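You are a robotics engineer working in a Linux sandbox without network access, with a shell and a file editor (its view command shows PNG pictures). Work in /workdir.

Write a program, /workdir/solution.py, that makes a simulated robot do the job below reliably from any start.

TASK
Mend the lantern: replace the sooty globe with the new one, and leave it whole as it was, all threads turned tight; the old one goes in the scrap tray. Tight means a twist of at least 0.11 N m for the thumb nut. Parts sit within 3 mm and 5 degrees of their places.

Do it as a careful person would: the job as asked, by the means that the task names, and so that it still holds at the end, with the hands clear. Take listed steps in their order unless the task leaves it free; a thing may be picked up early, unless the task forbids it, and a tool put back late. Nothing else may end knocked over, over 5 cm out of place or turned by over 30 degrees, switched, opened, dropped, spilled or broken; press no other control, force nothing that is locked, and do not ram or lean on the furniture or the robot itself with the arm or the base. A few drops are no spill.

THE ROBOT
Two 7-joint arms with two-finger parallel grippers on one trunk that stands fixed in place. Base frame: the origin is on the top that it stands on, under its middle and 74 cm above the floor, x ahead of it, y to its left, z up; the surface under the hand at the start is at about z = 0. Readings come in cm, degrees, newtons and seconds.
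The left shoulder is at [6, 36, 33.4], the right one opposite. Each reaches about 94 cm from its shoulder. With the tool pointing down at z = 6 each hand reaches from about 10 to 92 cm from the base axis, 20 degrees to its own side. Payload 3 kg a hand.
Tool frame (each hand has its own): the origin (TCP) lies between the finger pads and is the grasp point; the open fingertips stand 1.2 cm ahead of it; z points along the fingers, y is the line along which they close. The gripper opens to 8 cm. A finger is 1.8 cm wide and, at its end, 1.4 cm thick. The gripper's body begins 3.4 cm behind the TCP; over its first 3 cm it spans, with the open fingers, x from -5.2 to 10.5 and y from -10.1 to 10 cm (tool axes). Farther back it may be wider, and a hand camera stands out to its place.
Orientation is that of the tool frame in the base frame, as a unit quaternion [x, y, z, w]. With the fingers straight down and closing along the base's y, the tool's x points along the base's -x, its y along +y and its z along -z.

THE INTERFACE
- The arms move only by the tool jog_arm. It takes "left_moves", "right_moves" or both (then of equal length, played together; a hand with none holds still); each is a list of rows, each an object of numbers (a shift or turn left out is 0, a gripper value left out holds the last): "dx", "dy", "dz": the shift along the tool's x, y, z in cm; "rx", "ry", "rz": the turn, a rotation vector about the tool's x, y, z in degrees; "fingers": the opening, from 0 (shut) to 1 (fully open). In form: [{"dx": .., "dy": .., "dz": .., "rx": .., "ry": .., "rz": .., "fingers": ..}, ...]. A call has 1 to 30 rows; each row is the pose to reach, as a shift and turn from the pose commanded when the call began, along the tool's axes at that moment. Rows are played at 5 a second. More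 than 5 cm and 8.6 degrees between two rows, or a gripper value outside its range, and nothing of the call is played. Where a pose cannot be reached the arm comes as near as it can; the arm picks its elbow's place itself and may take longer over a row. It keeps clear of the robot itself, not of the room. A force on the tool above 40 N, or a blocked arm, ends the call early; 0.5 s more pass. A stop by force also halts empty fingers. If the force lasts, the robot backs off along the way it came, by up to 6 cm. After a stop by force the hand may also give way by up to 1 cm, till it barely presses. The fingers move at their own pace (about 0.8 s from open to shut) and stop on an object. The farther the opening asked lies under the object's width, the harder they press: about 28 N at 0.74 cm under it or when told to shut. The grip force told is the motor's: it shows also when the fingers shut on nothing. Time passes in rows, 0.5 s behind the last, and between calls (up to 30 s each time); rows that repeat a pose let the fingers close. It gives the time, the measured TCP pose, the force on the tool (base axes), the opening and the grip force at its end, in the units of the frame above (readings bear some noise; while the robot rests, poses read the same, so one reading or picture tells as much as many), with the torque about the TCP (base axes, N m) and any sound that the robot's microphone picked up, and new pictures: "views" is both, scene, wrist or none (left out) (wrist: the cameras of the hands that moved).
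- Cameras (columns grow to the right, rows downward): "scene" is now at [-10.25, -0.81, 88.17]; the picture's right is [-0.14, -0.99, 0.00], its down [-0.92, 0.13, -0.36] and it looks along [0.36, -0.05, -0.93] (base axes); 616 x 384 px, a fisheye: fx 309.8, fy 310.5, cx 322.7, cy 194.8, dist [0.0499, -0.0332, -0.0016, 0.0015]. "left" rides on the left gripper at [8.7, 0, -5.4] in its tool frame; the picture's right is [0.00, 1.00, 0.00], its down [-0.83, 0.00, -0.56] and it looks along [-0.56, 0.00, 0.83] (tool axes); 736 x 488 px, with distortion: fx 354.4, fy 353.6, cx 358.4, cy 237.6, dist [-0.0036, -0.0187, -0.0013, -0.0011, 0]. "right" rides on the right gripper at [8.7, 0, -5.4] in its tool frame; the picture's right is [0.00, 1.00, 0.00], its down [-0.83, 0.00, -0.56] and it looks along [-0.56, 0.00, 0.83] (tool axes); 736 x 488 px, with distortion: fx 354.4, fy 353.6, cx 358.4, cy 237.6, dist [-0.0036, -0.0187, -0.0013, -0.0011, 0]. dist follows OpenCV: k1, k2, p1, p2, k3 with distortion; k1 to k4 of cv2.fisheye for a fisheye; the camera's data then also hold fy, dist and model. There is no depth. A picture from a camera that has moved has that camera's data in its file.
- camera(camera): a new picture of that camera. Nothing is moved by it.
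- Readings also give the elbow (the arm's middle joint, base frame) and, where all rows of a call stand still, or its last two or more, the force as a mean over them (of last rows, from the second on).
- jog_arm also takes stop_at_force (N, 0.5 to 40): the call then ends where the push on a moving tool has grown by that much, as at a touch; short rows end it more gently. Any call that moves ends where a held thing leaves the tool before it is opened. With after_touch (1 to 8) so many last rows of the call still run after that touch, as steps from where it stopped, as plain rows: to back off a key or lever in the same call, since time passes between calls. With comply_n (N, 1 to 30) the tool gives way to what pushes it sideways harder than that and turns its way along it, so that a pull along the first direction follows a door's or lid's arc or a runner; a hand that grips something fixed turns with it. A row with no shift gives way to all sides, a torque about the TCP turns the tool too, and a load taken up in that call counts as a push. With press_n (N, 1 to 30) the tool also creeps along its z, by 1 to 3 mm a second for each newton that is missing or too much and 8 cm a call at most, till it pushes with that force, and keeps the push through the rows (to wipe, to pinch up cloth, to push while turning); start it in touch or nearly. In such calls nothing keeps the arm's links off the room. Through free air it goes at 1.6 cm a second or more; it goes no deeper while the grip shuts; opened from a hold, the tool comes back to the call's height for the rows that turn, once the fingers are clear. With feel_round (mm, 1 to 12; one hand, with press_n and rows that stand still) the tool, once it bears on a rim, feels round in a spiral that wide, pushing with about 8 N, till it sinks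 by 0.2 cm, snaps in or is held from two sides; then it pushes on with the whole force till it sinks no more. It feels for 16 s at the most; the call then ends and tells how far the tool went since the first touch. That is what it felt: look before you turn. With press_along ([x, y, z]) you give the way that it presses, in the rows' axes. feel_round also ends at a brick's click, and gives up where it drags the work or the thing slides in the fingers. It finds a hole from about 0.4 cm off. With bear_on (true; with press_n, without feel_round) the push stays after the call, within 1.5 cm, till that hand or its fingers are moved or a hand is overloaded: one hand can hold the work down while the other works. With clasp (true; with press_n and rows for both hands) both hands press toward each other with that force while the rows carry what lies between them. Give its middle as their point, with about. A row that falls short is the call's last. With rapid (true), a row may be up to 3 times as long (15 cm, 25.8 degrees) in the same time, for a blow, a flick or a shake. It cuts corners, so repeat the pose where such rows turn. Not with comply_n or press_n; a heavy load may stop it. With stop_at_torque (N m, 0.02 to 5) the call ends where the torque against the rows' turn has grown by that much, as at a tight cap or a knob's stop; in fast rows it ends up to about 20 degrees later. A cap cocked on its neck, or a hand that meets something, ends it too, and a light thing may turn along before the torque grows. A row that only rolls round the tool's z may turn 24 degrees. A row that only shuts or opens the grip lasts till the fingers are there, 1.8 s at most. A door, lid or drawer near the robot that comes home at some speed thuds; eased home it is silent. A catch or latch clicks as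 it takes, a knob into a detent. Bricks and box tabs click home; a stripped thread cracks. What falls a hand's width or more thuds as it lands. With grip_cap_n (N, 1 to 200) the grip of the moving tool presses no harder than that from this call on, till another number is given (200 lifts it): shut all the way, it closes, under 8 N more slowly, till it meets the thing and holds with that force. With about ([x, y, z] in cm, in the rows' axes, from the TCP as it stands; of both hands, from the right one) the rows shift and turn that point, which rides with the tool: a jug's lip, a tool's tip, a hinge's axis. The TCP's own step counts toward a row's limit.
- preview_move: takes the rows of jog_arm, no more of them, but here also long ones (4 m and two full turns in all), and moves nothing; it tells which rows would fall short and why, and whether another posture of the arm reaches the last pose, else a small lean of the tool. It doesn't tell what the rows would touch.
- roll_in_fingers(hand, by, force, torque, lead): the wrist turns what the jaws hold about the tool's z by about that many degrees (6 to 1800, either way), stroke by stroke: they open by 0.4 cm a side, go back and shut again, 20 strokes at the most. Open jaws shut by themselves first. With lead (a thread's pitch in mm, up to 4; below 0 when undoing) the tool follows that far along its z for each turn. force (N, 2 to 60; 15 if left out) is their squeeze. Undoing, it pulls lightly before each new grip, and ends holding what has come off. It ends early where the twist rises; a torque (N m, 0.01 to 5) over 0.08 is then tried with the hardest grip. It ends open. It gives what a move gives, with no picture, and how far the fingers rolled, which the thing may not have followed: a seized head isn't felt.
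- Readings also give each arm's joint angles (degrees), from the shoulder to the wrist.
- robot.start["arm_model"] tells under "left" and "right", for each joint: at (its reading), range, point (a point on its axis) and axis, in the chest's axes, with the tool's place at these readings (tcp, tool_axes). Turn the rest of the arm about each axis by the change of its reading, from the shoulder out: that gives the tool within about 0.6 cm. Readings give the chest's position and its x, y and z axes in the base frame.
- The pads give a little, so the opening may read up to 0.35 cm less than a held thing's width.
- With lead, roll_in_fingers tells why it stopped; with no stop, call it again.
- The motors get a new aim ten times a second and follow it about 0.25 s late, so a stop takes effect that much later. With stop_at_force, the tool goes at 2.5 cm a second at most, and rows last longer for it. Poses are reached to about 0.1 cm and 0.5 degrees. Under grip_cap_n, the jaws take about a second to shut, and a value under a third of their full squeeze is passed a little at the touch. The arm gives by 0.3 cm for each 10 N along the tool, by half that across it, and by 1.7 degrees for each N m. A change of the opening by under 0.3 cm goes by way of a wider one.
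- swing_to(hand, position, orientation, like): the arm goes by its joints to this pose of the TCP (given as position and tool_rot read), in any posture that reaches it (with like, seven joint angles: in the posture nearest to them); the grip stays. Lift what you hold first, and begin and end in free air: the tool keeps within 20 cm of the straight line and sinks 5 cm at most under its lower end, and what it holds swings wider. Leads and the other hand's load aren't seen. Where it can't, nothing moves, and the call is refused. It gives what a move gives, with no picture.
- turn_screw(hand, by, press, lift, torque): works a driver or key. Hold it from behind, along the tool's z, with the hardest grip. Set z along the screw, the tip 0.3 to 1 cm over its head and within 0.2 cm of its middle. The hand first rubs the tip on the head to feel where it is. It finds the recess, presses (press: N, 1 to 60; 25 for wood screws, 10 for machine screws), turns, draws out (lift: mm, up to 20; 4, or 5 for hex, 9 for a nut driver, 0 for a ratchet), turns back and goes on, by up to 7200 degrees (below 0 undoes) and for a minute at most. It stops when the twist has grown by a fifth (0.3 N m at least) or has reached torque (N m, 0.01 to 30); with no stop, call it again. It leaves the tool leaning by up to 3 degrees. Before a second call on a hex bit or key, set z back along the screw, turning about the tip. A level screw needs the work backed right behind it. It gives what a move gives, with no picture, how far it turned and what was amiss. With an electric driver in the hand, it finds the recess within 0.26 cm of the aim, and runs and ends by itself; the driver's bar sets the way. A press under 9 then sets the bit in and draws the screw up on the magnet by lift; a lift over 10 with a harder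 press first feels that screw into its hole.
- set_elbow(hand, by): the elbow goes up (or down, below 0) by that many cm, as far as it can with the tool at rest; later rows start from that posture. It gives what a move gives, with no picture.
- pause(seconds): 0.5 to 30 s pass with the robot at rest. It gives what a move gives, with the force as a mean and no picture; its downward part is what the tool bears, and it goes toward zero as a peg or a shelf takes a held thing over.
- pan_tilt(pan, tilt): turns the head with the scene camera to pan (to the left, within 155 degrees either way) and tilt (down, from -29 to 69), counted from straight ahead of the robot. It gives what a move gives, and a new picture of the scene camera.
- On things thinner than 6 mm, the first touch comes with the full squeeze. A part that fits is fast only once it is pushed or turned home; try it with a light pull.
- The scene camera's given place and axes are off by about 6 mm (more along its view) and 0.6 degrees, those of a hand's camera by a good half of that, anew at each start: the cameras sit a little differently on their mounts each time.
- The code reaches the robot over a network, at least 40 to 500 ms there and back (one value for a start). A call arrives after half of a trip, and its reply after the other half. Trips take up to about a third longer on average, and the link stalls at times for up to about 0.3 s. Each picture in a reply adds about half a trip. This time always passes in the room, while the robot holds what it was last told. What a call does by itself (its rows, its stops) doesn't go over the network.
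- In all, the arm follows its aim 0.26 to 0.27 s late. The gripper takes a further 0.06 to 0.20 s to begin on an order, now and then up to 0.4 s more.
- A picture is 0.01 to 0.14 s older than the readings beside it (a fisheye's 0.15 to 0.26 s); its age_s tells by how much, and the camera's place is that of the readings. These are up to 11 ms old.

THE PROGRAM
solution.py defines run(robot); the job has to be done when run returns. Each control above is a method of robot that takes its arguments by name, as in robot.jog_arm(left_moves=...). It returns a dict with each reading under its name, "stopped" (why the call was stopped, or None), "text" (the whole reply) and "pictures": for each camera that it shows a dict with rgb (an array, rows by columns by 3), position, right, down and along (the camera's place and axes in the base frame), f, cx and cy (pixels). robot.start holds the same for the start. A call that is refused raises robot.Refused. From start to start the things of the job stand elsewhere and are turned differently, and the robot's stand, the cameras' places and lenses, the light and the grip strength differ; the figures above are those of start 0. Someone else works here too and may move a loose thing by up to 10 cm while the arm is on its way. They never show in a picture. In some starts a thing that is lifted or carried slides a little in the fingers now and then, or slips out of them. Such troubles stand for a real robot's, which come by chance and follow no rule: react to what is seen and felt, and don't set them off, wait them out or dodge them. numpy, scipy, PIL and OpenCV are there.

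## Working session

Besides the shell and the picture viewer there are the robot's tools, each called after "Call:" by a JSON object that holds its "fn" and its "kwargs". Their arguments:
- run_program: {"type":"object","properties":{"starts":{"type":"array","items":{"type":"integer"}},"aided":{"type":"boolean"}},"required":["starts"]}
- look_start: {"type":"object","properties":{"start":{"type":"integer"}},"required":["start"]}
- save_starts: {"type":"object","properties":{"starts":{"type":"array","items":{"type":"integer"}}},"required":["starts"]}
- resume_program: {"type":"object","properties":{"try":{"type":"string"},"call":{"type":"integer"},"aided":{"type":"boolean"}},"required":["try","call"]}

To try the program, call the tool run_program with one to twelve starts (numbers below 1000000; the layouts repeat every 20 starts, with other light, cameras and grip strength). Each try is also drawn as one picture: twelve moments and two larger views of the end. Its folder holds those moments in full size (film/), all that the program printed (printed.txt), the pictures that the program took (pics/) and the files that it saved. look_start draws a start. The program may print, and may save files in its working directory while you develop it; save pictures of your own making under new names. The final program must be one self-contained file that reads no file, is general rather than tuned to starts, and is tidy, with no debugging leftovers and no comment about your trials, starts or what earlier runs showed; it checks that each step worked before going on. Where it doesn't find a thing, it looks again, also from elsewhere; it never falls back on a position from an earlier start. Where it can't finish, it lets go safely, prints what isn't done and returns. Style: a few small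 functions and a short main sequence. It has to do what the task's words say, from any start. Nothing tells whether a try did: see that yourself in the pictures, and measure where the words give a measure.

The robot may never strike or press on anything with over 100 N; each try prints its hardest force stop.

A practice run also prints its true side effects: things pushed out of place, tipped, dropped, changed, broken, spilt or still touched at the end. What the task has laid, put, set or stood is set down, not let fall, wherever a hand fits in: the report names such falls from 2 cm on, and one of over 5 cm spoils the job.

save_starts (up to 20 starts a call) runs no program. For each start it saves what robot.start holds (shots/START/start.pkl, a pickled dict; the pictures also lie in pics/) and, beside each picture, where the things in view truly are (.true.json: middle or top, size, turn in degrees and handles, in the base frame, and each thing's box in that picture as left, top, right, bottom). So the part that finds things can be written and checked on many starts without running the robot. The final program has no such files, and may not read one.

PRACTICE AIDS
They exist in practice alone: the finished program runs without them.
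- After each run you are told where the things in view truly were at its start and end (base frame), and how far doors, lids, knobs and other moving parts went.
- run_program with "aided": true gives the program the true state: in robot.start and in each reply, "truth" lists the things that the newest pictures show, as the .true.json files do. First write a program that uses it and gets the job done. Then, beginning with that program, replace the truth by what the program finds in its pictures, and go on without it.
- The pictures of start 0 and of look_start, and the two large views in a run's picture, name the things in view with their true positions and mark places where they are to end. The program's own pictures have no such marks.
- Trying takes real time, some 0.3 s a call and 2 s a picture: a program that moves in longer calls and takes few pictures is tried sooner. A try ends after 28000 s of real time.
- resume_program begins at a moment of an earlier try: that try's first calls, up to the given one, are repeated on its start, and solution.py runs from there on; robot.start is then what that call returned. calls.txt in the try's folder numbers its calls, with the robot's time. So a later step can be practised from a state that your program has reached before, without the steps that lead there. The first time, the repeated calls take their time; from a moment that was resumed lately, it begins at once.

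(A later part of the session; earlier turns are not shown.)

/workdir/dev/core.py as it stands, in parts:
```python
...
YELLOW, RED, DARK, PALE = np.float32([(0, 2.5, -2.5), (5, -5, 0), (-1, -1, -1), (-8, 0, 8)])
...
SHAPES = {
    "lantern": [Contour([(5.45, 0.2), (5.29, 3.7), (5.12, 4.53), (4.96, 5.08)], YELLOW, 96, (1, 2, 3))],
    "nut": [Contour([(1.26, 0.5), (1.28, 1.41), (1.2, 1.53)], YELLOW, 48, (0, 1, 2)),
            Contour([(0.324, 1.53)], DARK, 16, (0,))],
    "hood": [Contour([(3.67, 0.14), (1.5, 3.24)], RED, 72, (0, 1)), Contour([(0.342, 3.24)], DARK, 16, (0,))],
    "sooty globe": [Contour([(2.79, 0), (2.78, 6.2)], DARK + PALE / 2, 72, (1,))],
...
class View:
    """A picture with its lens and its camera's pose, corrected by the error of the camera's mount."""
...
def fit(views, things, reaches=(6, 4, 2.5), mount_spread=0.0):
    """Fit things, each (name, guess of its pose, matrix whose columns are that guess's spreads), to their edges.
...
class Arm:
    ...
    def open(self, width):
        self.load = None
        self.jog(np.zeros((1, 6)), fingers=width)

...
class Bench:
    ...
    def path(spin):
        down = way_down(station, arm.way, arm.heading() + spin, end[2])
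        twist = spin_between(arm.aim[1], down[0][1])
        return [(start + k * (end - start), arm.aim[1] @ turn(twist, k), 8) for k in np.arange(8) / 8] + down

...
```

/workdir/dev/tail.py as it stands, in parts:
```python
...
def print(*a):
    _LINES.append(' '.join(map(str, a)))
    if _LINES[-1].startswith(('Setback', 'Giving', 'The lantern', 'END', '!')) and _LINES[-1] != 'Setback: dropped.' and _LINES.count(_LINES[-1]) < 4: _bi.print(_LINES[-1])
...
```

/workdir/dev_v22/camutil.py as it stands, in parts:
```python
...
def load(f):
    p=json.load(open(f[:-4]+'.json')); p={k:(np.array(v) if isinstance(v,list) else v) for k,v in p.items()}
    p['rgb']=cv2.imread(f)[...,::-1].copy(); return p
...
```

View /tmp/n.png

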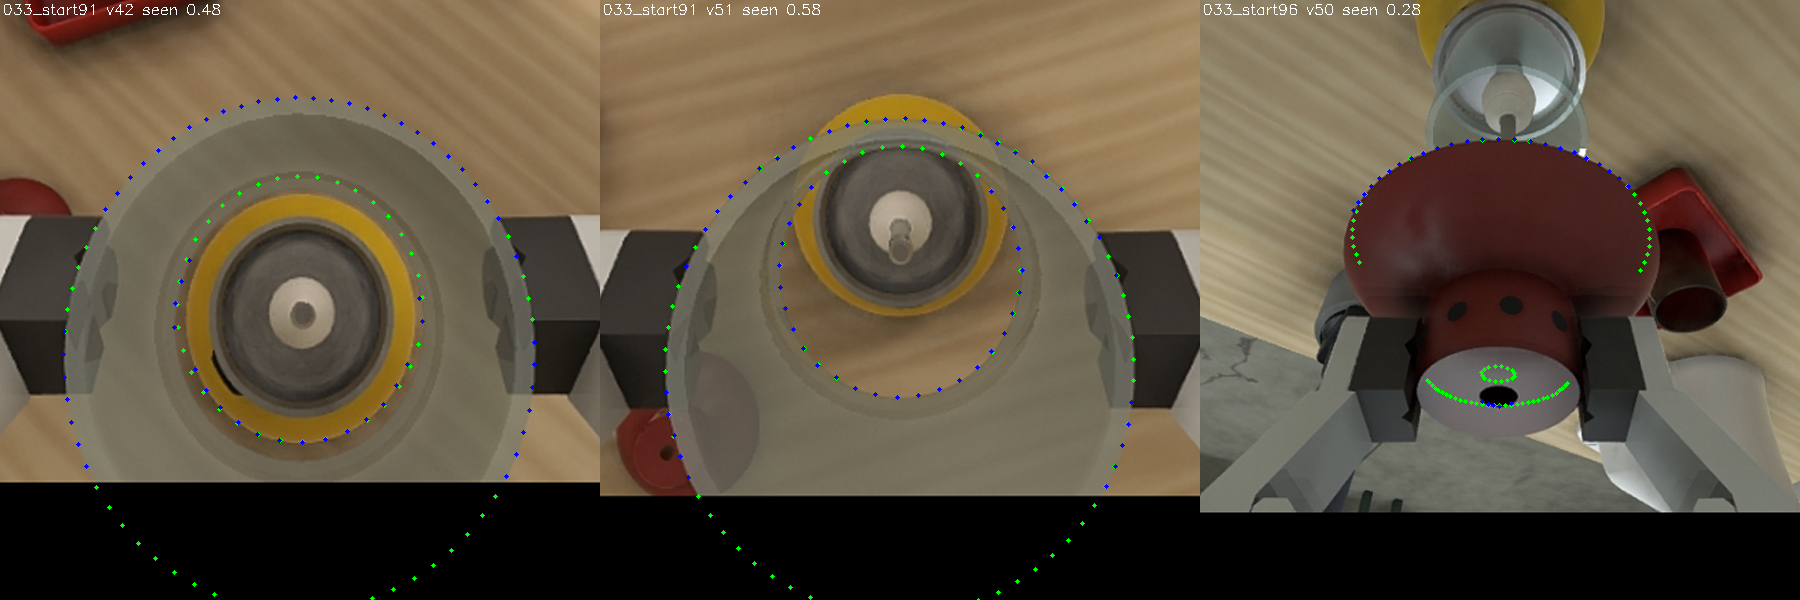

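```bash
cd /workdir; cat > /tmp/inhand.py <<'EOF'
import pickle,sys,cv2,glob,numpy as np
N={'nut':'thumb nut'}
out=[]
for d in sorted(glob.glob('runs/02[2-9]_*')+glob.glob('runs/03[0-9]_*')):
    try: L=pickle.load(open(d+'/log.pkl','rb'))
    except Exception: continue
    for e in L['events']:
        if e[0]!='fit' or len(e[1])!=1: continue
        name=e[3][0][0]
        if e[7]!='pose_in_hand' and not (name=='new globe' and e[7]=='examine'): continue
        v=L['views'][e[1][0]]; t=v['truth'].get(N.get(name,name))
        if not t: continue
        m=[m for m in L['moves'] if m[0]<v['call'] and m[1]==v['camera']][-1]
        out.append(dict(d=d[5:],kind=e[7],view=v,mount=e[2],thing=e[3][0],pose=e[5][0],seen=e[6][0],true=t,pos=m[5],quat=m[6]))
pickle.dump(out,open('/tmp/inhand.pkl','wb')); print(len(out))
EOF
python3 /tmp/inhand.py; cat > /tmp/inhand2.py <<'EOF'
import pickle,sys,cv2,numpy as np
sys.path.insert(0,'dev')
from core import *
np.set_printoptions(suppress=True,precision=2,linewidth=200)
D=[x for x in pickle.load(open('/tmp/inhand.pkl','rb')) if x['thing'][0]=='new globe' and x['true']['tilt']<8]
for x in D:
    x['t']=np.array([*x['true']['centre'][:2],x['true']['centre'][2]-3.1])
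D=[x for x in D if np.linalg.norm(x['pose'][:3]-x['t'])<1.5]
D=[x for x in D if x['kind']=='pose_in_hand']+[x for x in D if x['kind']!='pose_in_hand'][::3]
res={}
for x in D:
    v=dict(x['view']); v['rgb']=cv2.imdecode(v['rgb'],1); V=View(v,x['mount'])
    lean=round(np.degrees(np.arccos(-Rotation.from_quat(x['quat']).as_matrix()[2,2]-1e-9))/13)
    for label,col in (('old',-PALE),('rg12',np.float32([12,-12,0])),('rg16',np.float32([16,-16,0])),('mix',np.float32([16,-18,2]))):
        SHAPES['new globe'][1]=SHAPES['new globe'][1]._replace(colour=col)
        (p,),(s,)=fit([V],[x['thing']])
        key=(x['kind'],lean if x['kind']=='pose_in_hand' else 'up' if x['t'][2]>5 else 'table',label)
        res.setdefault(key,[]).append((np.linalg.norm((p[:3]-x['t'])[:2]),np.hypot(*p[3:]),s))
for k in sorted(res,key=str):
    r=np.array(res[k]); print(k,len(r),'err',np.percentile(r[:,0],[50,90,100]),'tilt',np.percentile(r[:,1],[50,90,100]),'seen',np.percentile(r[:,2],[0,10,50]))
EOF
OMP_NUM_THREADS=1 python3 /tmp/inhand2.py
```

```text
1012
('examine', 'table', 'mix') 122 err [0.09 0.16 0.62] tilt [0. 0. 0.] seen [0.25 0.56 0.7 ]
('examine', 'table', 'old') 122 err [0.09 0.16 0.62] tilt [0. 0. 0.] seen [0.33 0.6  0.79]
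('examine', 'table', 'rg12') 122 err [0.09 0.17 0.61] tilt [0. 0. 0.] seen [0.22 0.54 0.67]
('examine', 'table', 'rg16') 122 err [0.09 0.17 0.62] tilt [0. 0. 0.] seen [0.19 0.58 0.75]
('examine', 'up', 'mix') 35 err [0.1  0.18 0.41] tilt [0. 0. 0.] seen [0.49 0.53 0.58]
('examine', 'up', 'old') 35 err [0.1  0.18 0.41] tilt [0. 0. 0.] seen [0.49 0.54 0.58]
('examine', 'up', 'rg12') 35 err [0.1  0.18 0.41] tilt [0. 0. 0.] seen [0.49 0.54 0.58]
('examine', 'up', 'rg16') 35 err [0.1  0.18 0.41] tilt [0. 0. 0.] seen [0.49 0.53 0.58]
('pose_in_hand', 3, 'mix') 83 err [0.07 0.13 0.18] tilt [0.26 0.55 1.04] seen [0.35 0.5  0.56]
('pose_in_hand', 3, 'old') 83 err [0.07 0.13 0.18] tilt [0.26 0.54 1.06] seen [0.45 0.54 0.58]
('pose_in_hand', 3, 'rg12') 83 err [0.07 0.13 0.18] tilt [0.26 0.57 1.06] seen [0.35 0.5  0.56]
('pose_in_hand', 3, 'rg16') 83 err [0.07 0.13 0.18] tilt [0.25 0.55 1.06] seen [0.4  0.54 0.58]
('pose_in_hand', 4, 'mix') 10 err [0.1  0.14 0.2 ] tilt [0.3  3.08 4.06] seen [0.36 0.53 0.58]
('pose_in_hand', 4, 'old') 10 err [0.13 0.3  0.42] tilt [0.34 2.12 2.88] seen [0.44 0.48 0.63]
('pose_in_hand', 4, 'rg12') 10 err [0.1  0.15 0.2 ] tilt [0.37 2.98 4.07] seen [0.49 0.55 0.62]
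('pose_in_hand', 4, 'rg16') 10 err [0.12 0.21 0.29] tilt [0.35 3.03 4.08] seen [0.48 0.51 0.62]
```

```bash
cd /workdir; ls; ls dev; cat dev/build.sh; wc -l dev/*.py solution.py
```

```text
dev
dev_v18
dev_v20
dev_v21
dev_v22
pics
runs
shots
solution.py
start0
a1.py
base.py
build.sh
camutil.py
core.py
e1.py
kin.py
mont.py
ovl.py
p1_see.py
p2_plan.py
p3_arm.py
p4_bench.py
p5_job.py
see0.py
t_mast.py
t_overlay.py
t_plan.py
t_plan2.py
t_shape.py
t_sight9.py
t_survey.py
tail.py
x1.py
x2.py
x3.py
x4.py
x5.py
#!/bin/bash
cd /workdir
cat dev/p1_see.py dev/p2_plan.py dev/p3_arm.py dev/p4_bench.py dev/p5_job.py > dev/core.py
if [ "$1" = final ]; then cp dev/core.py solution.py; else cat dev/core.py dev/tail.py > solution.py; fi
python3 -c "import ast;ast.parse(open('solution.py').read())"; wc -l dev/core.py
   423 dev/a1.py
    47 dev/base.py
    19 dev/camutil.py
  1299 dev/core.py
    23 dev/e1.py
   119 dev/kin.py
    13 dev/mont.py
    17 dev/ovl.py
   245 dev/p1_see.py
   151 dev/p2_plan.py
   170 dev/p3_arm.py
   179 dev/p4_bench.py
   554 dev/p5_job.py
    71 dev/see0.py
    11 dev/t_mast.py
    19 dev/t_overlay.py
    21 dev/t_plan.py
    37 dev/t_plan2.py
    57 dev/t_shape.py
    33 dev/t_sight9.py
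    24 dev/t_survey.py
    95 dev/tail.py
    33 dev/x1.py
    25 dev/x2.py
    47 dev/x3.py
    23 dev/x4.py
    55 dev/x5.py
  1394 solution.py
  5204 total
```

```bash
cd /workdir; cat dev/p1_see.py
```

```text
"""Mend the lantern: swap its sooty globe for the new one and screw it together again.

Lengths are in cm, angles in degrees, forces in N. The pose of a round thing is
[x, y, height of its foot, tilt about x, tilt about y] in the base frame.
"""
from collections import defaultdict, namedtuple
from contextlib import suppress

import cv2
import numpy as np
from scipy.linalg import block_diag
from scipy.ndimage import gaussian_filter1d, map_coordinates
from scipy.spatial.transform import Rotation

UP = np.array([0.0, 0.0, 1.0])

# Weights on log RGB; across a real edge of that colour the weighted sum steps by more than 1.
YELLOW, RED, DARK, PALE = np.float32([(0, 2.5, -2.5), (5, -5, 0), (-1, -1, -1), (-8, 0, 8)])

# A contour is the outline of coaxial circles (radius, height); only the sharp circles are fitted.
Contour = namedtuple("Contour", "circles colour count sharp")
SHAPES = {
    "lantern": [Contour([(5.45, 0.2), (5.29, 3.7), (5.12, 4.53), (4.96, 5.08)], YELLOW, 96, (1, 2, 3))],
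    "nut": [Contour([(1.26, 0.5), (1.28, 1.41), (1.2, 1.53)], YELLOW, 48, (0, 1, 2)),
            Contour([(0.324, 1.53)], DARK, 16, (0,))],
    "hood": [Contour([(3.67, 0.14), (1.5, 3.24)], RED, 72, (0, 1)), Contour([(0.342, 3.24)], DARK, 16, (0,))],
    "sooty globe": [Contour([(2.79, 0), (2.78, 6.2)], DARK + PALE / 2, 72, (1,))],
    "new globe": [Contour([(2.79, 0), (2.78, 6.2)], PALE, 72, (0, 1)), Contour([(2.52, 0)], -PALE, 36, (0,))],
}
# The whole profile (radius, height) of a part, and the tilts at which it can come to rest when it falls.
Body = namedtuple("Body", "profile tilts")
BODIES = {
    "nut": Body([(0.8, 0), (0.8, 0.5), (1.27, 0.5), (1.27, 1.53)], (90, 180)),
    "hood": Body([(3.67, 0), (3.67, 0.25), (1.56, 1.7), (1.56, 3.24)], (123, 180)),
    "sooty globe": Body([(2.79, 0), (2.79, 6.2)], (90,)),
    "new globe": Body([(2.79, 0), (2.79, 6.2)], (90,)),
}
# Flat things: corners of the face that is looked for, its colour, and the headings that it may have.
Panel = namedtuple("Panel", "corners colour headings step")
PANELS = {
    "tray": Panel([(-6.5, -5.5, 3), (6.5, -5.5, 3), (6.5, 5.5, 3), (-6.5, 5.5, 3)], RED, range(0, 180, 10), 1.0),
    "leaflet": Panel([(-21, -9.6, 0.3), (21, -9.6, 0.3), (21, 4, 26.4), (-21, 4, 26.4)], PALE,
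                     range(-140, -39, 4), 1.5),
}


def turn(axis, degrees):
    return Rotation.from_rotvec(np.multiply.outer(np.radians(degrees), axis)).as_matrix()


def spin_between(axes, other):
    return Rotation.from_matrix(axes.T @ other).as_rotvec(degrees=True)


def wrap(degrees, period=360):
    return (degrees + period / 2) % period - period / 2


def at(xy, z):
    return np.array([xy[0], xy[1], z], float)


def tilt_of(pose):
    return turn([pose[3], pose[4], 0], 1.0)


def tipped(tilt, heading):
    return turn(UP, heading) @ turn([0, 1.0, 0], tilt)


def extent(name, level, cosine):
    """How far a part reaches from the point at that level on its axis, in a direction with that cosine to the axis."""
    radius, height = np.array(BODIES[name].profile).T
    return np.max(radius * np.sqrt(max(1 - cosine**2, 0)) + (height - level) * cosine)


def middle_height(name, tilt):
    return extent(name, BODIES[name].profile[-1][1] / 2, -np.cos(np.radians(tilt)))


def grid(centre, radius, step):
    offsets = np.arange(-round(radius / step), round(radius / step) + 1) * step
    x, y = np.meshgrid(centre[0] + offsets, centre[1] + offsets)
    return np.stack([x.ravel(), y.ravel(), np.full(x.size, centre[2])], 1)


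# ---------------------------------------------------------------- seeing

class View:
    """A picture with its lens and its camera's pose, corrected by the error of the camera's mount."""

    def __init__(self, picture, mount=np.zeros(6)):
        self.picture = picture
        self.rgb = picture["rgb"].astype(np.float32)
        self.tone = np.log(cv2.GaussianBlur(self.rgb, (0, 0), 0.8) + 8)
        axes = np.array([picture[key] for key in ("right", "down", "along")]).T
        self.given = np.array(picture["position"], float), Rotation.from_matrix(axes).as_matrix()
        self.correct(mount)

    def correct(self, mount):
        position, axes = self.given
        self.mount, self.eye, self.axes = mount, position + axes @ mount[:3], axes @ turn(mount[3:], 1.0)

    def project(self, points):
        x, y, z = np.moveaxis((points - self.eye) @ self.axes, -1, 0)
        lens, k = self.picture, self.picture["dist"]
        if lens["model"] == "fisheye":
            r = np.hypot(x, y) + 1e-9
            a = np.arctan2(r, z)
            gain = a * np.polyval([k[3], k[2], k[1], k[0], 1], a * a) / r
            u, v = x * gain, y * gain
        else:
            x, y = x / np.maximum(z, 0.1), y / np.maximum(z, 0.1)
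            r2 = np.minimum(x * x + y * y, 2)
            gain = np.polyval([k[4], k[1], k[0], 1], r2)
            u = x * gain + 2 * k[2] * x * y + k[3] * (r2 + 2 * x * x)
            v = y * gain + 2 * k[3] * x * y + k[2] * (r2 + 2 * y * y)
        return np.stack([lens["cx"] + lens["f"] * u, lens["cy"] + lens["fy"] * v], -1)

    def shade(self, points, colour):
        return sample(self.tone @ colour, self.project(points))


def sample(image, pixels):
    return map_coordinates(image, [pixels[..., 1], pixels[..., 0]], order=1, cval=np.nan)


def outline(circles, eye, count):
    """Points where the line of sight from eye grazes the circles, their outward directions and circles."""
    angle = np.arange(count) * 2 * np.pi / count
    out = np.stack([np.cos(angle), np.sin(angle), 0 * angle], 1)
    radius, height = np.array(circles, float).T
    circle = ((radius - (eye @ out.T)[..., None]) / (eye[..., 2, None, None] - height)).argmax(-1)
    return out * radius[circle][..., None] + height[circle][..., None] * UP, out, circle


def contrast(view, points, out, colour, width):
    """How well a rim of that colour shows at the points, from about 0 to 1."""
    inside = np.fmax(view.shade(points - 0.3 * width * out, colour), view.shade(points - width * out, colour))
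    step = inside - view.shade(points + width * out, colour)
    return np.nan_to_num(np.clip(step / 2, -0.5, 1)).mean(-1)


def scan_round(view, name, places, width):
    contour = SHAPES[name][0]
    points, out, _ = outline(contour.circles, view.eye - places, 24)
    return contrast(view, places[:, None] + points, out, contour.colour, width)


def scan_panel(view, name, places):
    """The best score of a flat thing at each place, and its heading there."""
    panel = PANELS[name]
    corners = np.array(panel.corners, float)
    sides = np.roll(corners, -1, 0) - corners
    points = (corners + sides * np.linspace(0.1, 0.9, 5)[:, None, None]).reshape(-1, 3)
    out = np.tile(-np.roll(sides / np.linalg.norm(sides, axis=1, keepdims=True), -1, 0), (5, 1))
    scores = np.array([contrast(view, places[:, None] + points @ spin.T, out @ spin.T, panel.colour, panel.step)
                       for spin in turn(UP, panel.headings)])
    return scores.max(0), np.array(panel.headings)[scores.argmax(0)]


def match_silhouette(view, name, place, tilt, headings=range(0, 360, 15)):
    """Match a part that lies near the place at that tilt; gives (score, place under its middle, tilt, heading)."""
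    radius, height = np.array(BODIES[name].profile).T[..., None, None]
    rings = radius * turn(UP, range(0, 360, 15))[:, :, 0] + (height - height[-1] / 2) * UP
    shade = view.tone @ SHAPES[name][0].colour
    heading = 0.0
    for turns in (np.array(headings), np.arange(-15, 16, 5), np.arange(-6, 7, 2)):
        middle = place + UP * middle_height(name, tilt)
        centre = view.project(middle)
        cell = max(np.abs(rings).max() * view.picture["f"] / np.linalg.norm(middle - view.eye) / 28, 0.7)
        patch = sample(shade, centre + cell * np.mgrid[-96:96, -96:96].T)
        patch = np.nan_to_num(np.clip((patch - np.nanmedian(patch)) / 2, 0, 1))
        matches = []
        for angle in heading + turns if tilt % 180 else [0.0]:
            corners = np.int32(16 * ((view.project(middle + rings @ tipped(tilt, angle).T) - centre) / cell + 64))
            mask = np.zeros((128, 128), np.float32)
            for pair in zip(corners, corners[1:]):
                cv2.fillConvexPoly(mask, cv2.convexHull(np.vstack(pair)), 1, shift=4)
            rim = mask - cv2.GaussianBlur(mask, (0, 0), 4)
            _, score, _, pixel = cv2.minMaxLoc(cv2.matchTemplate(patch, rim / rim[rim > 0].sum(), cv2.TM_CCORR))
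            matches.append((score, angle, pixel))
        score, heading, pixel = max(matches)
        slopes = view.project(middle + 0.1 * np.eye(3)[:2]) - centre
        place = place + at(0.1 * np.linalg.lstsq(slopes.T, cell * (np.array(pixel) - 32), rcond=None)[0], 0)
    return score, place, tilt, heading % (180 if "globe" in name else 360)


def find_edges(view, contour, pose, reach):
    """Points of the contour, with the normal and the pixel of the edge that shows within reach of each."""
    tilt = tilt_of(pose)
    points, out, circle = outline(contour.circles, (view.eye - pose[:3]) @ tilt, contour.count)
    pixels, ahead, outside = [view.project((points + 0.01 * step) @ tilt.T + pose[:3])
                              for step in (0, np.cross(UP, out), out)]
    normals = (ahead - pixels)[:, ::-1] * [1, -1]
    normals *= (np.sign((normals * (outside - pixels)).sum(1)) / np.linalg.norm(normals, axis=1))[:, None]
    offsets = np.arange(-reach - 2.5, reach + 2.6, 0.5)
    lines = pixels[:, None] + offsets[:, None] * normals[:, None]
    colours = np.array([sample(view.rgb[..., c], lines) for c in range(3)])
    slope = np.nan_to_num(np.linalg.norm(gaussian_filter1d(colours, 1.5, order=1), axis=0))
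    shade = sample(view.tone @ contour.colour, lines)
    step, middle = shade[:, :-10] - shade[:, 10:], slope[:, 5:-5]
    peak = (middle >= slope[:, 4:-6]) & (middle > slope[:, 6:-4]) & (step > 1)
    merit = np.where(peak, np.sqrt(middle) * np.minimum(step, 3) / (1 + (offsets[5:-5] / reach) ** 2), 0)
    best = merit.argmax(1) + 5
    before, top, after = [slope[np.arange(len(best)), best + k] for k in (-1, 0, 1)]
    offset = offsets[best] + 0.25 * (before - after) / np.minimum(before - 2 * top + after, -1e-6)
    found = (merit.max(1) > 0) & np.isin(circle, contour.sharp)
    return points[found], normals[found], (pixels + offset[:, None] * normals)[found]


def fit(views, things, reaches=(6, 4, 2.5), mount_spread=0.0):
    """Fit things, each (name, guess of its pose, matrix whose columns are that guess's spreads), to their edges.

    With a mount_spread the camera's mount is fitted too. Gives the poses and the share of each outline seen.
    """
    guess = np.concatenate([views[0].mount] + [pose for _, pose, _ in things])
    spread = block_diag(mount_spread * np.eye(6), *[spread for _, _, spread in things])
    spread = spread[:, spread.any(0)]
    change, unit = np.zeros(spread.shape[1]), np.eye(spread.shape[1])

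    def apply(change):
        state = guess + spread @ change
        for view in views:
            view.correct(state[:6])
        return state[6:].reshape(-1, 5)

    def misses(change):
        poses = apply(change)
        return np.concatenate([((view.project(points @ tilt_of(poses[k]).T + poses[k, :3]) - pixels) * normals).sum(1)
                               for view, k, (points, normals, pixels) in edges])

    for reach in reaches:
        poses = apply(change)
        edges = [(view, k, find_edges(view, contour, poses[k], reach))
                 for view in views for k, thing in enumerate(things) for contour in SHAPES[thing[0]]]
        miss = misses(change)
        jacobian = np.array([(misses(change + 1e-3 * column) - miss) / 1e-3 for column in unit])
        for scale in np.geomspace(reach / 2, reach / 5, 6):
            weighted = jacobian / (scale**2 + miss**2) * scale
            change = change - np.linalg.solve(weighted @ jacobian.T + unit, weighted @ miss + change)
            miss = misses(change)
    owners = np.concatenate([np.full(len(found[0]), k) for _, k, found in edges])
    counts = [len(views) * sum(contour.count for contour in SHAPES[name]) for name, _, _ in things]
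    return apply(change), np.bincount(owners[np.abs(miss) < 1], minlength=len(things)) / counts
```

```bash
cd /workdir; cat dev/p2_plan.py dev/p3_arm.py
```

```text
# ---------------------------------------------------------------- room for the arms

TRAVEL = 36.0
FARTHEST = 72.0
PARKED = np.array([-130.0, 10, 50, 90, 0, 80, 0])
# Balls (x, y, z, radius in the tool frame) that cover the hand with its camera, and the shut fingers.
HAND = np.array(
    [(0, y, z, r) for y in (-7.6, -5, -2.5, 0, 2.5, 5, 7.6) for z, r in ((-5.6, 2.4), (-8.0, 2.8))]
    + [(9.8, 0, -7.2, 2.5), (6.5, 0, -8.7, 1.3), (-4.0, 0, -6.3, 2.0), (-4.0, 0, -8.5, 2.0)]
    + [(0, y, -12.5, 3.0) for y in (-6.5, 6.5)] + [(0, 0, z, 4.8) for z in (-14, -19, -24)])
FINGERS = np.array([(0, side * y, z, r) for side in (-1, 1) for y, z, r in ((1.3, -2.0, 1.4), (0.7, 0.3, 1.1))])

# A way down to a thing: the hand's lean and, down there, the fingers' opening and a further lean that the hand
# rocks by; the headings that it may have (None: any), whether the wrist must have room for a whole turn,
# and how many cm of room it is worth to get this way rather than another.
Way = namedtuple("Way", "lean opening rock headings spin favour", defaults=(8.0, 0, None, False, 0.0))


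def post(xy, radius, top):
    return xy[0], xy[1], 0.0, 0.0, 0.0, radius, -10.0, top


def block(xy, heading, half, top, bottom=-10.0):
    return xy[0], xy[1], np.radians(heading), half[0], half[1], 0.0, bottom, top


MAST = [post((0, 0), 5.3, 9), block((-2, 0), 0, (9.4, 3), 11, 9), post((-1.5, 0), 3.5, 25), post((-6, 0), 5, 55)]
ARM_BASES = [solid for y in (-36, 36)
             for solid in (post((6, y), 6.3, 27), post((6, y), 7.5, 9), block((-1, y), 0, (9, 9.5), 7))]
BEYOND_TABLE = block((FARTHEST + 50, 0), 0, (50, 300), 200)
FIXED = MAST + ARM_BASES + [BEYOND_TABLE]


def distance(points, solids):
    x, y, heading, half_x, half_y, radius, bottom, top = np.array(solids).T
    dx, dy, z = points[..., :1] - x, points[..., 1:2] - y, points[..., 2:]
    u = np.abs(dx * np.cos(heading) + dy * np.sin(heading)) - half_x
    v = np.abs(dy * np.cos(heading) - dx * np.sin(heading)) - half_y
    flat = np.hypot(np.maximum(u, 0), np.maximum(v, 0)) - radius
    return np.hypot(np.maximum(flat, 0), np.maximum(np.maximum(z - top, bottom - z), 0)).min(-1)


def tool_axes(heading, lean=0.0):
    """The fingers point down, or lean by that much with the camera on top; they close level."""
    return turn(UP, heading) @ np.diag([-1.0, 1.0, -1.0]) @ turn([0, 1.0, 0], lean)


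def way_down(station, way, heading, top=TRAVEL):
    """The poses (position, tool axes, opening) from high over the station to the end of the way."""
    heights = np.linspace(top, station[2], int(max(top - station[2], 0) / 4) + 2)
    path = [(at(station, z), tool_axes(heading, way.lean), 8 if z > station[2] else way.opening) for z in heights]
    rocks = np.linspace(0, way.rock, int(abs(way.rock) / 8) + 1)[1:]
    return path + [(station, tool_axes(heading, way.lean + rock), way.opening) for rock in rocks]


class Chain:
    """The kinematics of one arm, for many sets of joint angles at once."""

    def __init__(self, model, chest):
        self.zero = np.array(model["at"])
        self.low, self.high = np.array(model["range"]).T
        self.points = np.array(model["point"]) + chest
        self.axes = np.array(model["axis"]) / np.linalg.norm(model["axis"], axis=1, keepdims=True)
        self.tcp = np.array(model["tcp"]) + chest
        self.tool = Rotation.from_matrix(np.array(model["tool_axes"]).T).as_matrix()
        self.side = np.sign(self.points[0, 1])
        self.other_arm = self.balls(PARKED[None], 8)[0][0, :7] * [1, -1, 1]

    def forward(self, q):
        rot, shift = np.tile(np.eye(3), (len(q), 1, 1)), np.zeros((len(q), 3))
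        points, axes = [], []
        for j in range(7):
            points.append(rot @ self.points[j] + shift)
            axes.append(rot @ self.axes[j])
            rot = rot @ turn(self.axes[j], q[:, j] - self.zero[j])
            shift = points[-1] - rot @ self.points[j]
        return rot @ self.tcp + shift, rot @ self.tool, np.stack(points, 1), np.stack(axes, 1)

    def solve(self, q, position, axes, rounds):
        for _ in range(rounds):
            tcp, rot, points, joints = self.forward(q)
            error = np.hstack([(position - tcp) / 30, Rotation.from_matrix(axes @ rot.transpose(0, 2, 1)).as_rotvec()])
            jacobian = np.concatenate([np.cross(joints, tcp[:, None] - points) / 30, joints], 2)
            damped = jacobian.transpose(0, 2, 1) @ jacobian + 1e-3 * np.eye(6)
            step = np.degrees(jacobian @ np.linalg.solve(damped, error[..., None]))[..., 0]
            q = np.clip(q + step / np.maximum(1, np.abs(step).max(1, keepdims=True) / 25), self.low, self.high)
        return q, np.linalg.norm(error, axis=1) < 0.005

    def balls(self, q, opening):
        """Centres and radii of balls that cover the upper arm (7), the forearm (9), the hand and the fingers (4)."""
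        tcp, rot, p, a = self.forward(q)
        forearm, out = -self.side * a[:, 4], -self.side * a[:, 5]
        links = [(p[:, 1] + k * a[:, 1], 6.0) for k in (-7, 7)]
        links += [(p[:, 1] + k * (p[:, 2] - p[:, 1]), 6.0) for k in (0.3, 0.55, 0.8)]
        links += [(p[:, 3] + k * a[:, 3], 5.7) for k in (-6, 6)]
        links += [(p[:, 4] - k * forearm, 5.7) for k in (33, 27, 21)]
        links += [(p[:, 4] - k * forearm + 8 * out, 4.5) for k in (16, 11, 5.5, 0)]
        links += [(p[:, 4] + k * out, 5.2) for k in (0, 5)]
        hand = np.vstack([HAND, FINGERS + np.sign(FINGERS) * [0, opening / 2, 0, 0]])
        centres = tcp[:, None] + hand[:, :3] @ rot.transpose(0, 2, 1)
        return np.hstack([np.stack([c for c, _ in links], 1), centres]), np.r_[[r for _, r in links], hand[:, 3]]

    def clearance(self, q, opening, solids):
        centres, radii = self.balls(q, opening)
        to_things = distance(centres[:, 7:], solids + FIXED) - radii[7:]
        to_things[:, :9] = np.minimum(to_things[:, :9], centres[:, 7:16, 2] - radii[7:16]) - 0.5
        to_itself = np.linalg.norm(centres[:, 14:, None] - centres[:, None, :4], axis=3) - radii[14:, None] - radii[:4]
        to_other = np.linalg.norm(centres[:, 7:, None] - self.other_arm, axis=3) - radii[7:, None] - 9
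        return np.min([to_things.min(1), to_itself.min((1, 2)), to_other.min((1, 2))], 0)

    def follow(self, q, path, solids, spin=False):
        """The least room along a path, to things and to the joints' limits, and the joints at its end."""
        room = np.full(len(q), 6.0)
        for k, (position, axes, opening) in enumerate(path):
            q, solved = self.solve(q, position, axes, 5 if k else 26)
            margin = np.minimum(q - self.low, self.high - q)
            margin[:, 3] = 2 * np.minimum(margin[:, 3], q[:, 3] - 30)
            room = np.where(solved, np.minimum(room, margin.min(1) / 4), -10)
            for extra in range(0, 360 if spin else 1, 45):
                room = np.minimum(room, self.clearance(q + extra * np.eye(7)[6], opening, solids))
            if room.max() < -1:
                break
        return room, q

    def waypoints(self, start, goal):
        """Close-set poses (position, tool axes, joints) between two postures, high and well short of the wall."""
        q = np.linspace(start, goal, 50)
        position, axes = self.forward(q)[:2]
        centres, radii = self.balls(q, 8)
        position[:, 0] -= np.maximum((centres[..., 0] + radii).max(1) - (FARTHEST - 8), 0)
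        position[:, 2] = np.maximum(position[:, 2], TRAVEL)
        q, _ = self.solve(q, position, axes, 10)
        legs = np.cumsum(np.max(np.abs(np.diff(q, axis=0)) / ([35] * 6 + [100]), axis=1))
        ends = np.searchsorted(legs, np.linspace(0, legs[-1], int(legs[-1]) + 2)[1:-1])
        return list(zip(position[ends], axes[ends], q[ends]))

    def postures(self, station, way, solids):
        """The best few postures with room for a way down to the station: (merit, heading, joints at the top)."""
        bearing = np.degrees(np.arctan2(station[1] - self.points[0, 1], station[0] - self.points[0, 0]))
        rolls = np.arange(-60.0, -20, 10) if way.spin else np.arange(-220.0, 135, 10)
        if way.headings is not None:
            rolls = (self.side * (way.headings - bearing) + 220) % 360 - 220
        swivel, roll = [g.ravel() for g in np.meshgrid([0, -30, 30, -70, 70], rolls)]
        q = np.tile([0.0, 15, 0, 115, 0, 50, 0], (len(roll), 1))
        q[:, 0], q[:, 2], q[:, 6] = swivel - self.side * bearing, -swivel, roll
        heading = bearing + self.side * roll
        room, q = self.follow(q, way_down(station, way, heading)[::-1], solids, way.spin)
        merit = room - (np.abs(q[:, 2]) + np.abs(q[:, 4]) + np.abs(q[:, 6] + 45) / 4) / 200
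        return [(merit[i], heading[i], q[i]) for i in np.argsort(-merit) if room[i] > -0.2 and abs(q[i, 2]) < 100][:6]


# ---------------------------------------------------------------- the arms

# seat: height of the foot on the lantern; catch: height at which it can hang up on its way there, sink: how much
# lower it is surely past that, play: how near it must be aimed; grip: height of the TCP over the foot, waist: the
# same if it has fallen over; opening, squeeze and width are those of the fingers, leans those of the hand.
Part = namedtuple("Part", "radius height seat catch sink play grip waist opening squeeze width leans")
GLOBE = Part(2.8, 6.2, 10.4, 11.3, 0.7, 0.11, 5.2, 3.1, 8.0, 15, 5.5, (45, 58))
PARTS = {
    "nut": Part(1.3, 1.53, 19.3, 20.7, 0.4, 0.035, 1.8, 1.0, 4.6, 200, 2.52, (0,)),
    "hood": Part(3.7, 3.24, 16.1, 19.85, 0.4, 0.035, 3.1, 0.15, 5.5, 20, 3.12, (0,)),
    "sooty globe": GLOBE,
    "new globe": GLOBE,
}

GIVE = np.array([0.02, 0.02, 0.04])  # cm per N


class Setback(Exception):
    """A step went wrong and may be tried again."""


class NoWay(Setback):
    """An arm has no room to get where it should."""


def as_rows(moves):
    return [dict(zip(("dx", "dy", "dz", "rx", "ry", "rz"), map(float, move))) for move in moves]


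class Arm:
    """One arm: its readings, its camera, its way down, the leans at which it has been stopped (balks), the pose
    last commanded (aim), and the part that it holds (load) with the TCP's height over its lowest point (grip).

    The aim is reckoned from the moves and, in free air, drawn a little toward the readings so that it can't drift.
    """

    def __init__(self, robot, name):
        self.robot, self.name = robot, name
        self.chain = Chain(robot.start["arm_model"][name], np.array(robot.start["chest position"]))
        self.mount, self.way, self.balks = np.zeros(6), Way(0), []
        self.load, self.grip, self.least_width = None, 0.0, 0.0
        self.read(robot.start)
        self.aim = self.position, self.axes

    def read(self, reply):
        self.position, quaternion, self.force, self.moment, self.joints, self.width = [
            np.array(reply[f"{self.name}_{key}"], float)
            for key in ("position", "tool_rot", "force", "moment", "joint angles", "width")]
        self.axes, self.parked = Rotation.from_quat(quaternion).as_matrix(), False
        self.stopped = bool(reply["stopped"])

    def check_load(self):
        if self.load and self.width < self.least_width:
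            name, self.load = self.load, None
            raise Setback(f"the {name} is no longer between the fingers")

    def heading(self):
        return np.degrees(np.arctan2(-self.aim[1][0, 1], self.aim[1][1, 1]))

    def view(self):
        return View(self.robot.camera(camera=self.name)["pictures"][self.name], self.mount)

    def jog(self, moves, fingers=None, **options):
        """Play rows of (shift, turn) along the tool's axes; tells whether the last one was reached."""
        rows = as_rows(moves)
        if fingers is not None:
            rows[0]["fingers"] = fingers / 8
        reply = self.robot.jog_arm(**{f"{self.name}_moves": rows}, **options)
        self.read(reply)
        arrived = not self.stopped and "out of reach" not in reply["text"]
        position, axes = self.aim[0] + self.aim[1] @ moves[-1][:3], self.aim[1] @ turn(moves[-1][3:], 1.0)
        share = 1.0 if not arrived else 0.3 if np.any(moves) and abs(self.force[2]) < 2.5 else 0.0
        self.aim = position + share * (self.position - position), axes @ turn(spin_between(axes, self.axes), share)
        self.check_load()
        return arrived

    def offset_to(self, position, axes):
        """The shift and turn, along the tool's axes, from the aim to a pose."""
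        return np.r_[self.aim[1].T @ (position - self.aim[0]), spin_between(self.aim[1], axes)]

    def glide(self, position, axes=None, step=3.0, **options):
        """Go straight to a pose, by so many cm a row."""
        axes = self.aim[1] if axes is None else axes
        while True:
            move = self.offset_to(position, axes)
            count = int(max(np.linalg.norm(move[:3]) / step, np.linalg.norm(move[3:]) / 7)) + 1
            shares = np.minimum(np.arange(1, count + 2) / count, 1)
            arrived = self.jog(np.outer(shares[:30], move), **options)
            if not arrived or count < 30:
                return arrived

    def balk(self):
        self.balks.append(self.way.lean)
        raise Setback(f"the {self.name} hand was stopped on its way")

    def move(self, position, axes=None, **options):
        """Glide to a pose that has to be reached."""
        if not self.glide(position, axes, **options):
            self.balk()

    def move_toward(self, position, axes=None):
        """Glide as near to a pose as the arm reaches, through what has to be free air."""
        if not self.glide(position, axes) and self.stopped:
            self.balk()

    def rock(self, degrees):
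        if degrees:
            self.move(self.aim[0], self.aim[1] @ turn([0, 1.0, 0], degrees))

    def roll(self, degrees, step=22.0, **options):
        count = int(abs(degrees) / step) + 1
        shares = np.minimum(np.arange(1, count + 2) / count, 1)
        return self.jog(np.outer(shares, [0, 0, 0, 0, 0, degrees]), **options)

    def bear_down(self, force):
        """Press straight down on what the fingers grip with about that force, by the give of the arm."""
        for _ in range(2):
            excess = self.force - force * UP
            if np.linalg.norm(excess) > 2.5:
                self.jog(np.outer([0.5, 1, 1], np.r_[(GIVE * excess) @ self.aim[1], 0, 0, 0]))

    def roll_room(self, sense):
        """How far the wrist may still roll clockwise (sense 1) or back (sense -1), seen from behind."""
        limit = self.chain.high[6] if sense * self.chain.side < 0 else self.chain.low[6]
        return max(abs(limit - self.joints[6]) - 20, 0)

    def open(self, width):
        self.load = None
        self.jog(np.zeros((1, 6)), fingers=width)

    def close_on(self, name, fallen=False):
        part = PARTS[name]
        self.jog(np.zeros((2, 6)), fingers=0, grip_cap_n=part.squeeze)
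        self.least_width = (min(part.width, part.height) if fallen else part.width) - 0.5
        if not self.least_width < self.width < (7.8 if fallen else part.width + 0.4):
            raise Setback(f"the fingers closed to {self.width:.1f} cm, not on the {name}")

    def rise(self):
        if self.position[2] < TRAVEL - 2:
            self.glide(at(self.aim[0], TRAVEL))

    def swing_leg(self, position, axes, joints):
        try:
            self.read(self.robot.swing_to(hand=self.name, position=position.tolist(), like=joints.tolist(),
                                          orientation=Rotation.from_matrix(axes).as_quat().tolist()))
        except self.robot.Refused:
            return False
        self.aim = (self.position, self.axes) if self.stopped else (position, axes)
        self.check_load()
        if self.stopped:
            self.balk()
        return True

    def swing(self, position, axes, joints):
        """Go by the joints to a pose and posture; in short legs, as a long swing may take any detour."""
        for waypoint in self.chain.waypoints(self.joints, joints):
            self.swing_leg(*waypoint)
        return self.swing_leg(position, axes, joints)

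    def can_follow(self, path):
        rows = as_rows(self.offset_to(position, axes) for position, axes, _ in path)
        return self.robot.preview_move(**{f"{self.name}_moves": rows})["text"].startswith("every row")

    def park(self):
        if not self.parked:
            self.rise()
            position, axes = self.chain.forward(PARKED[None])[:2]
            self.parked = self.swing(position[0], axes[0], PARKED)
```

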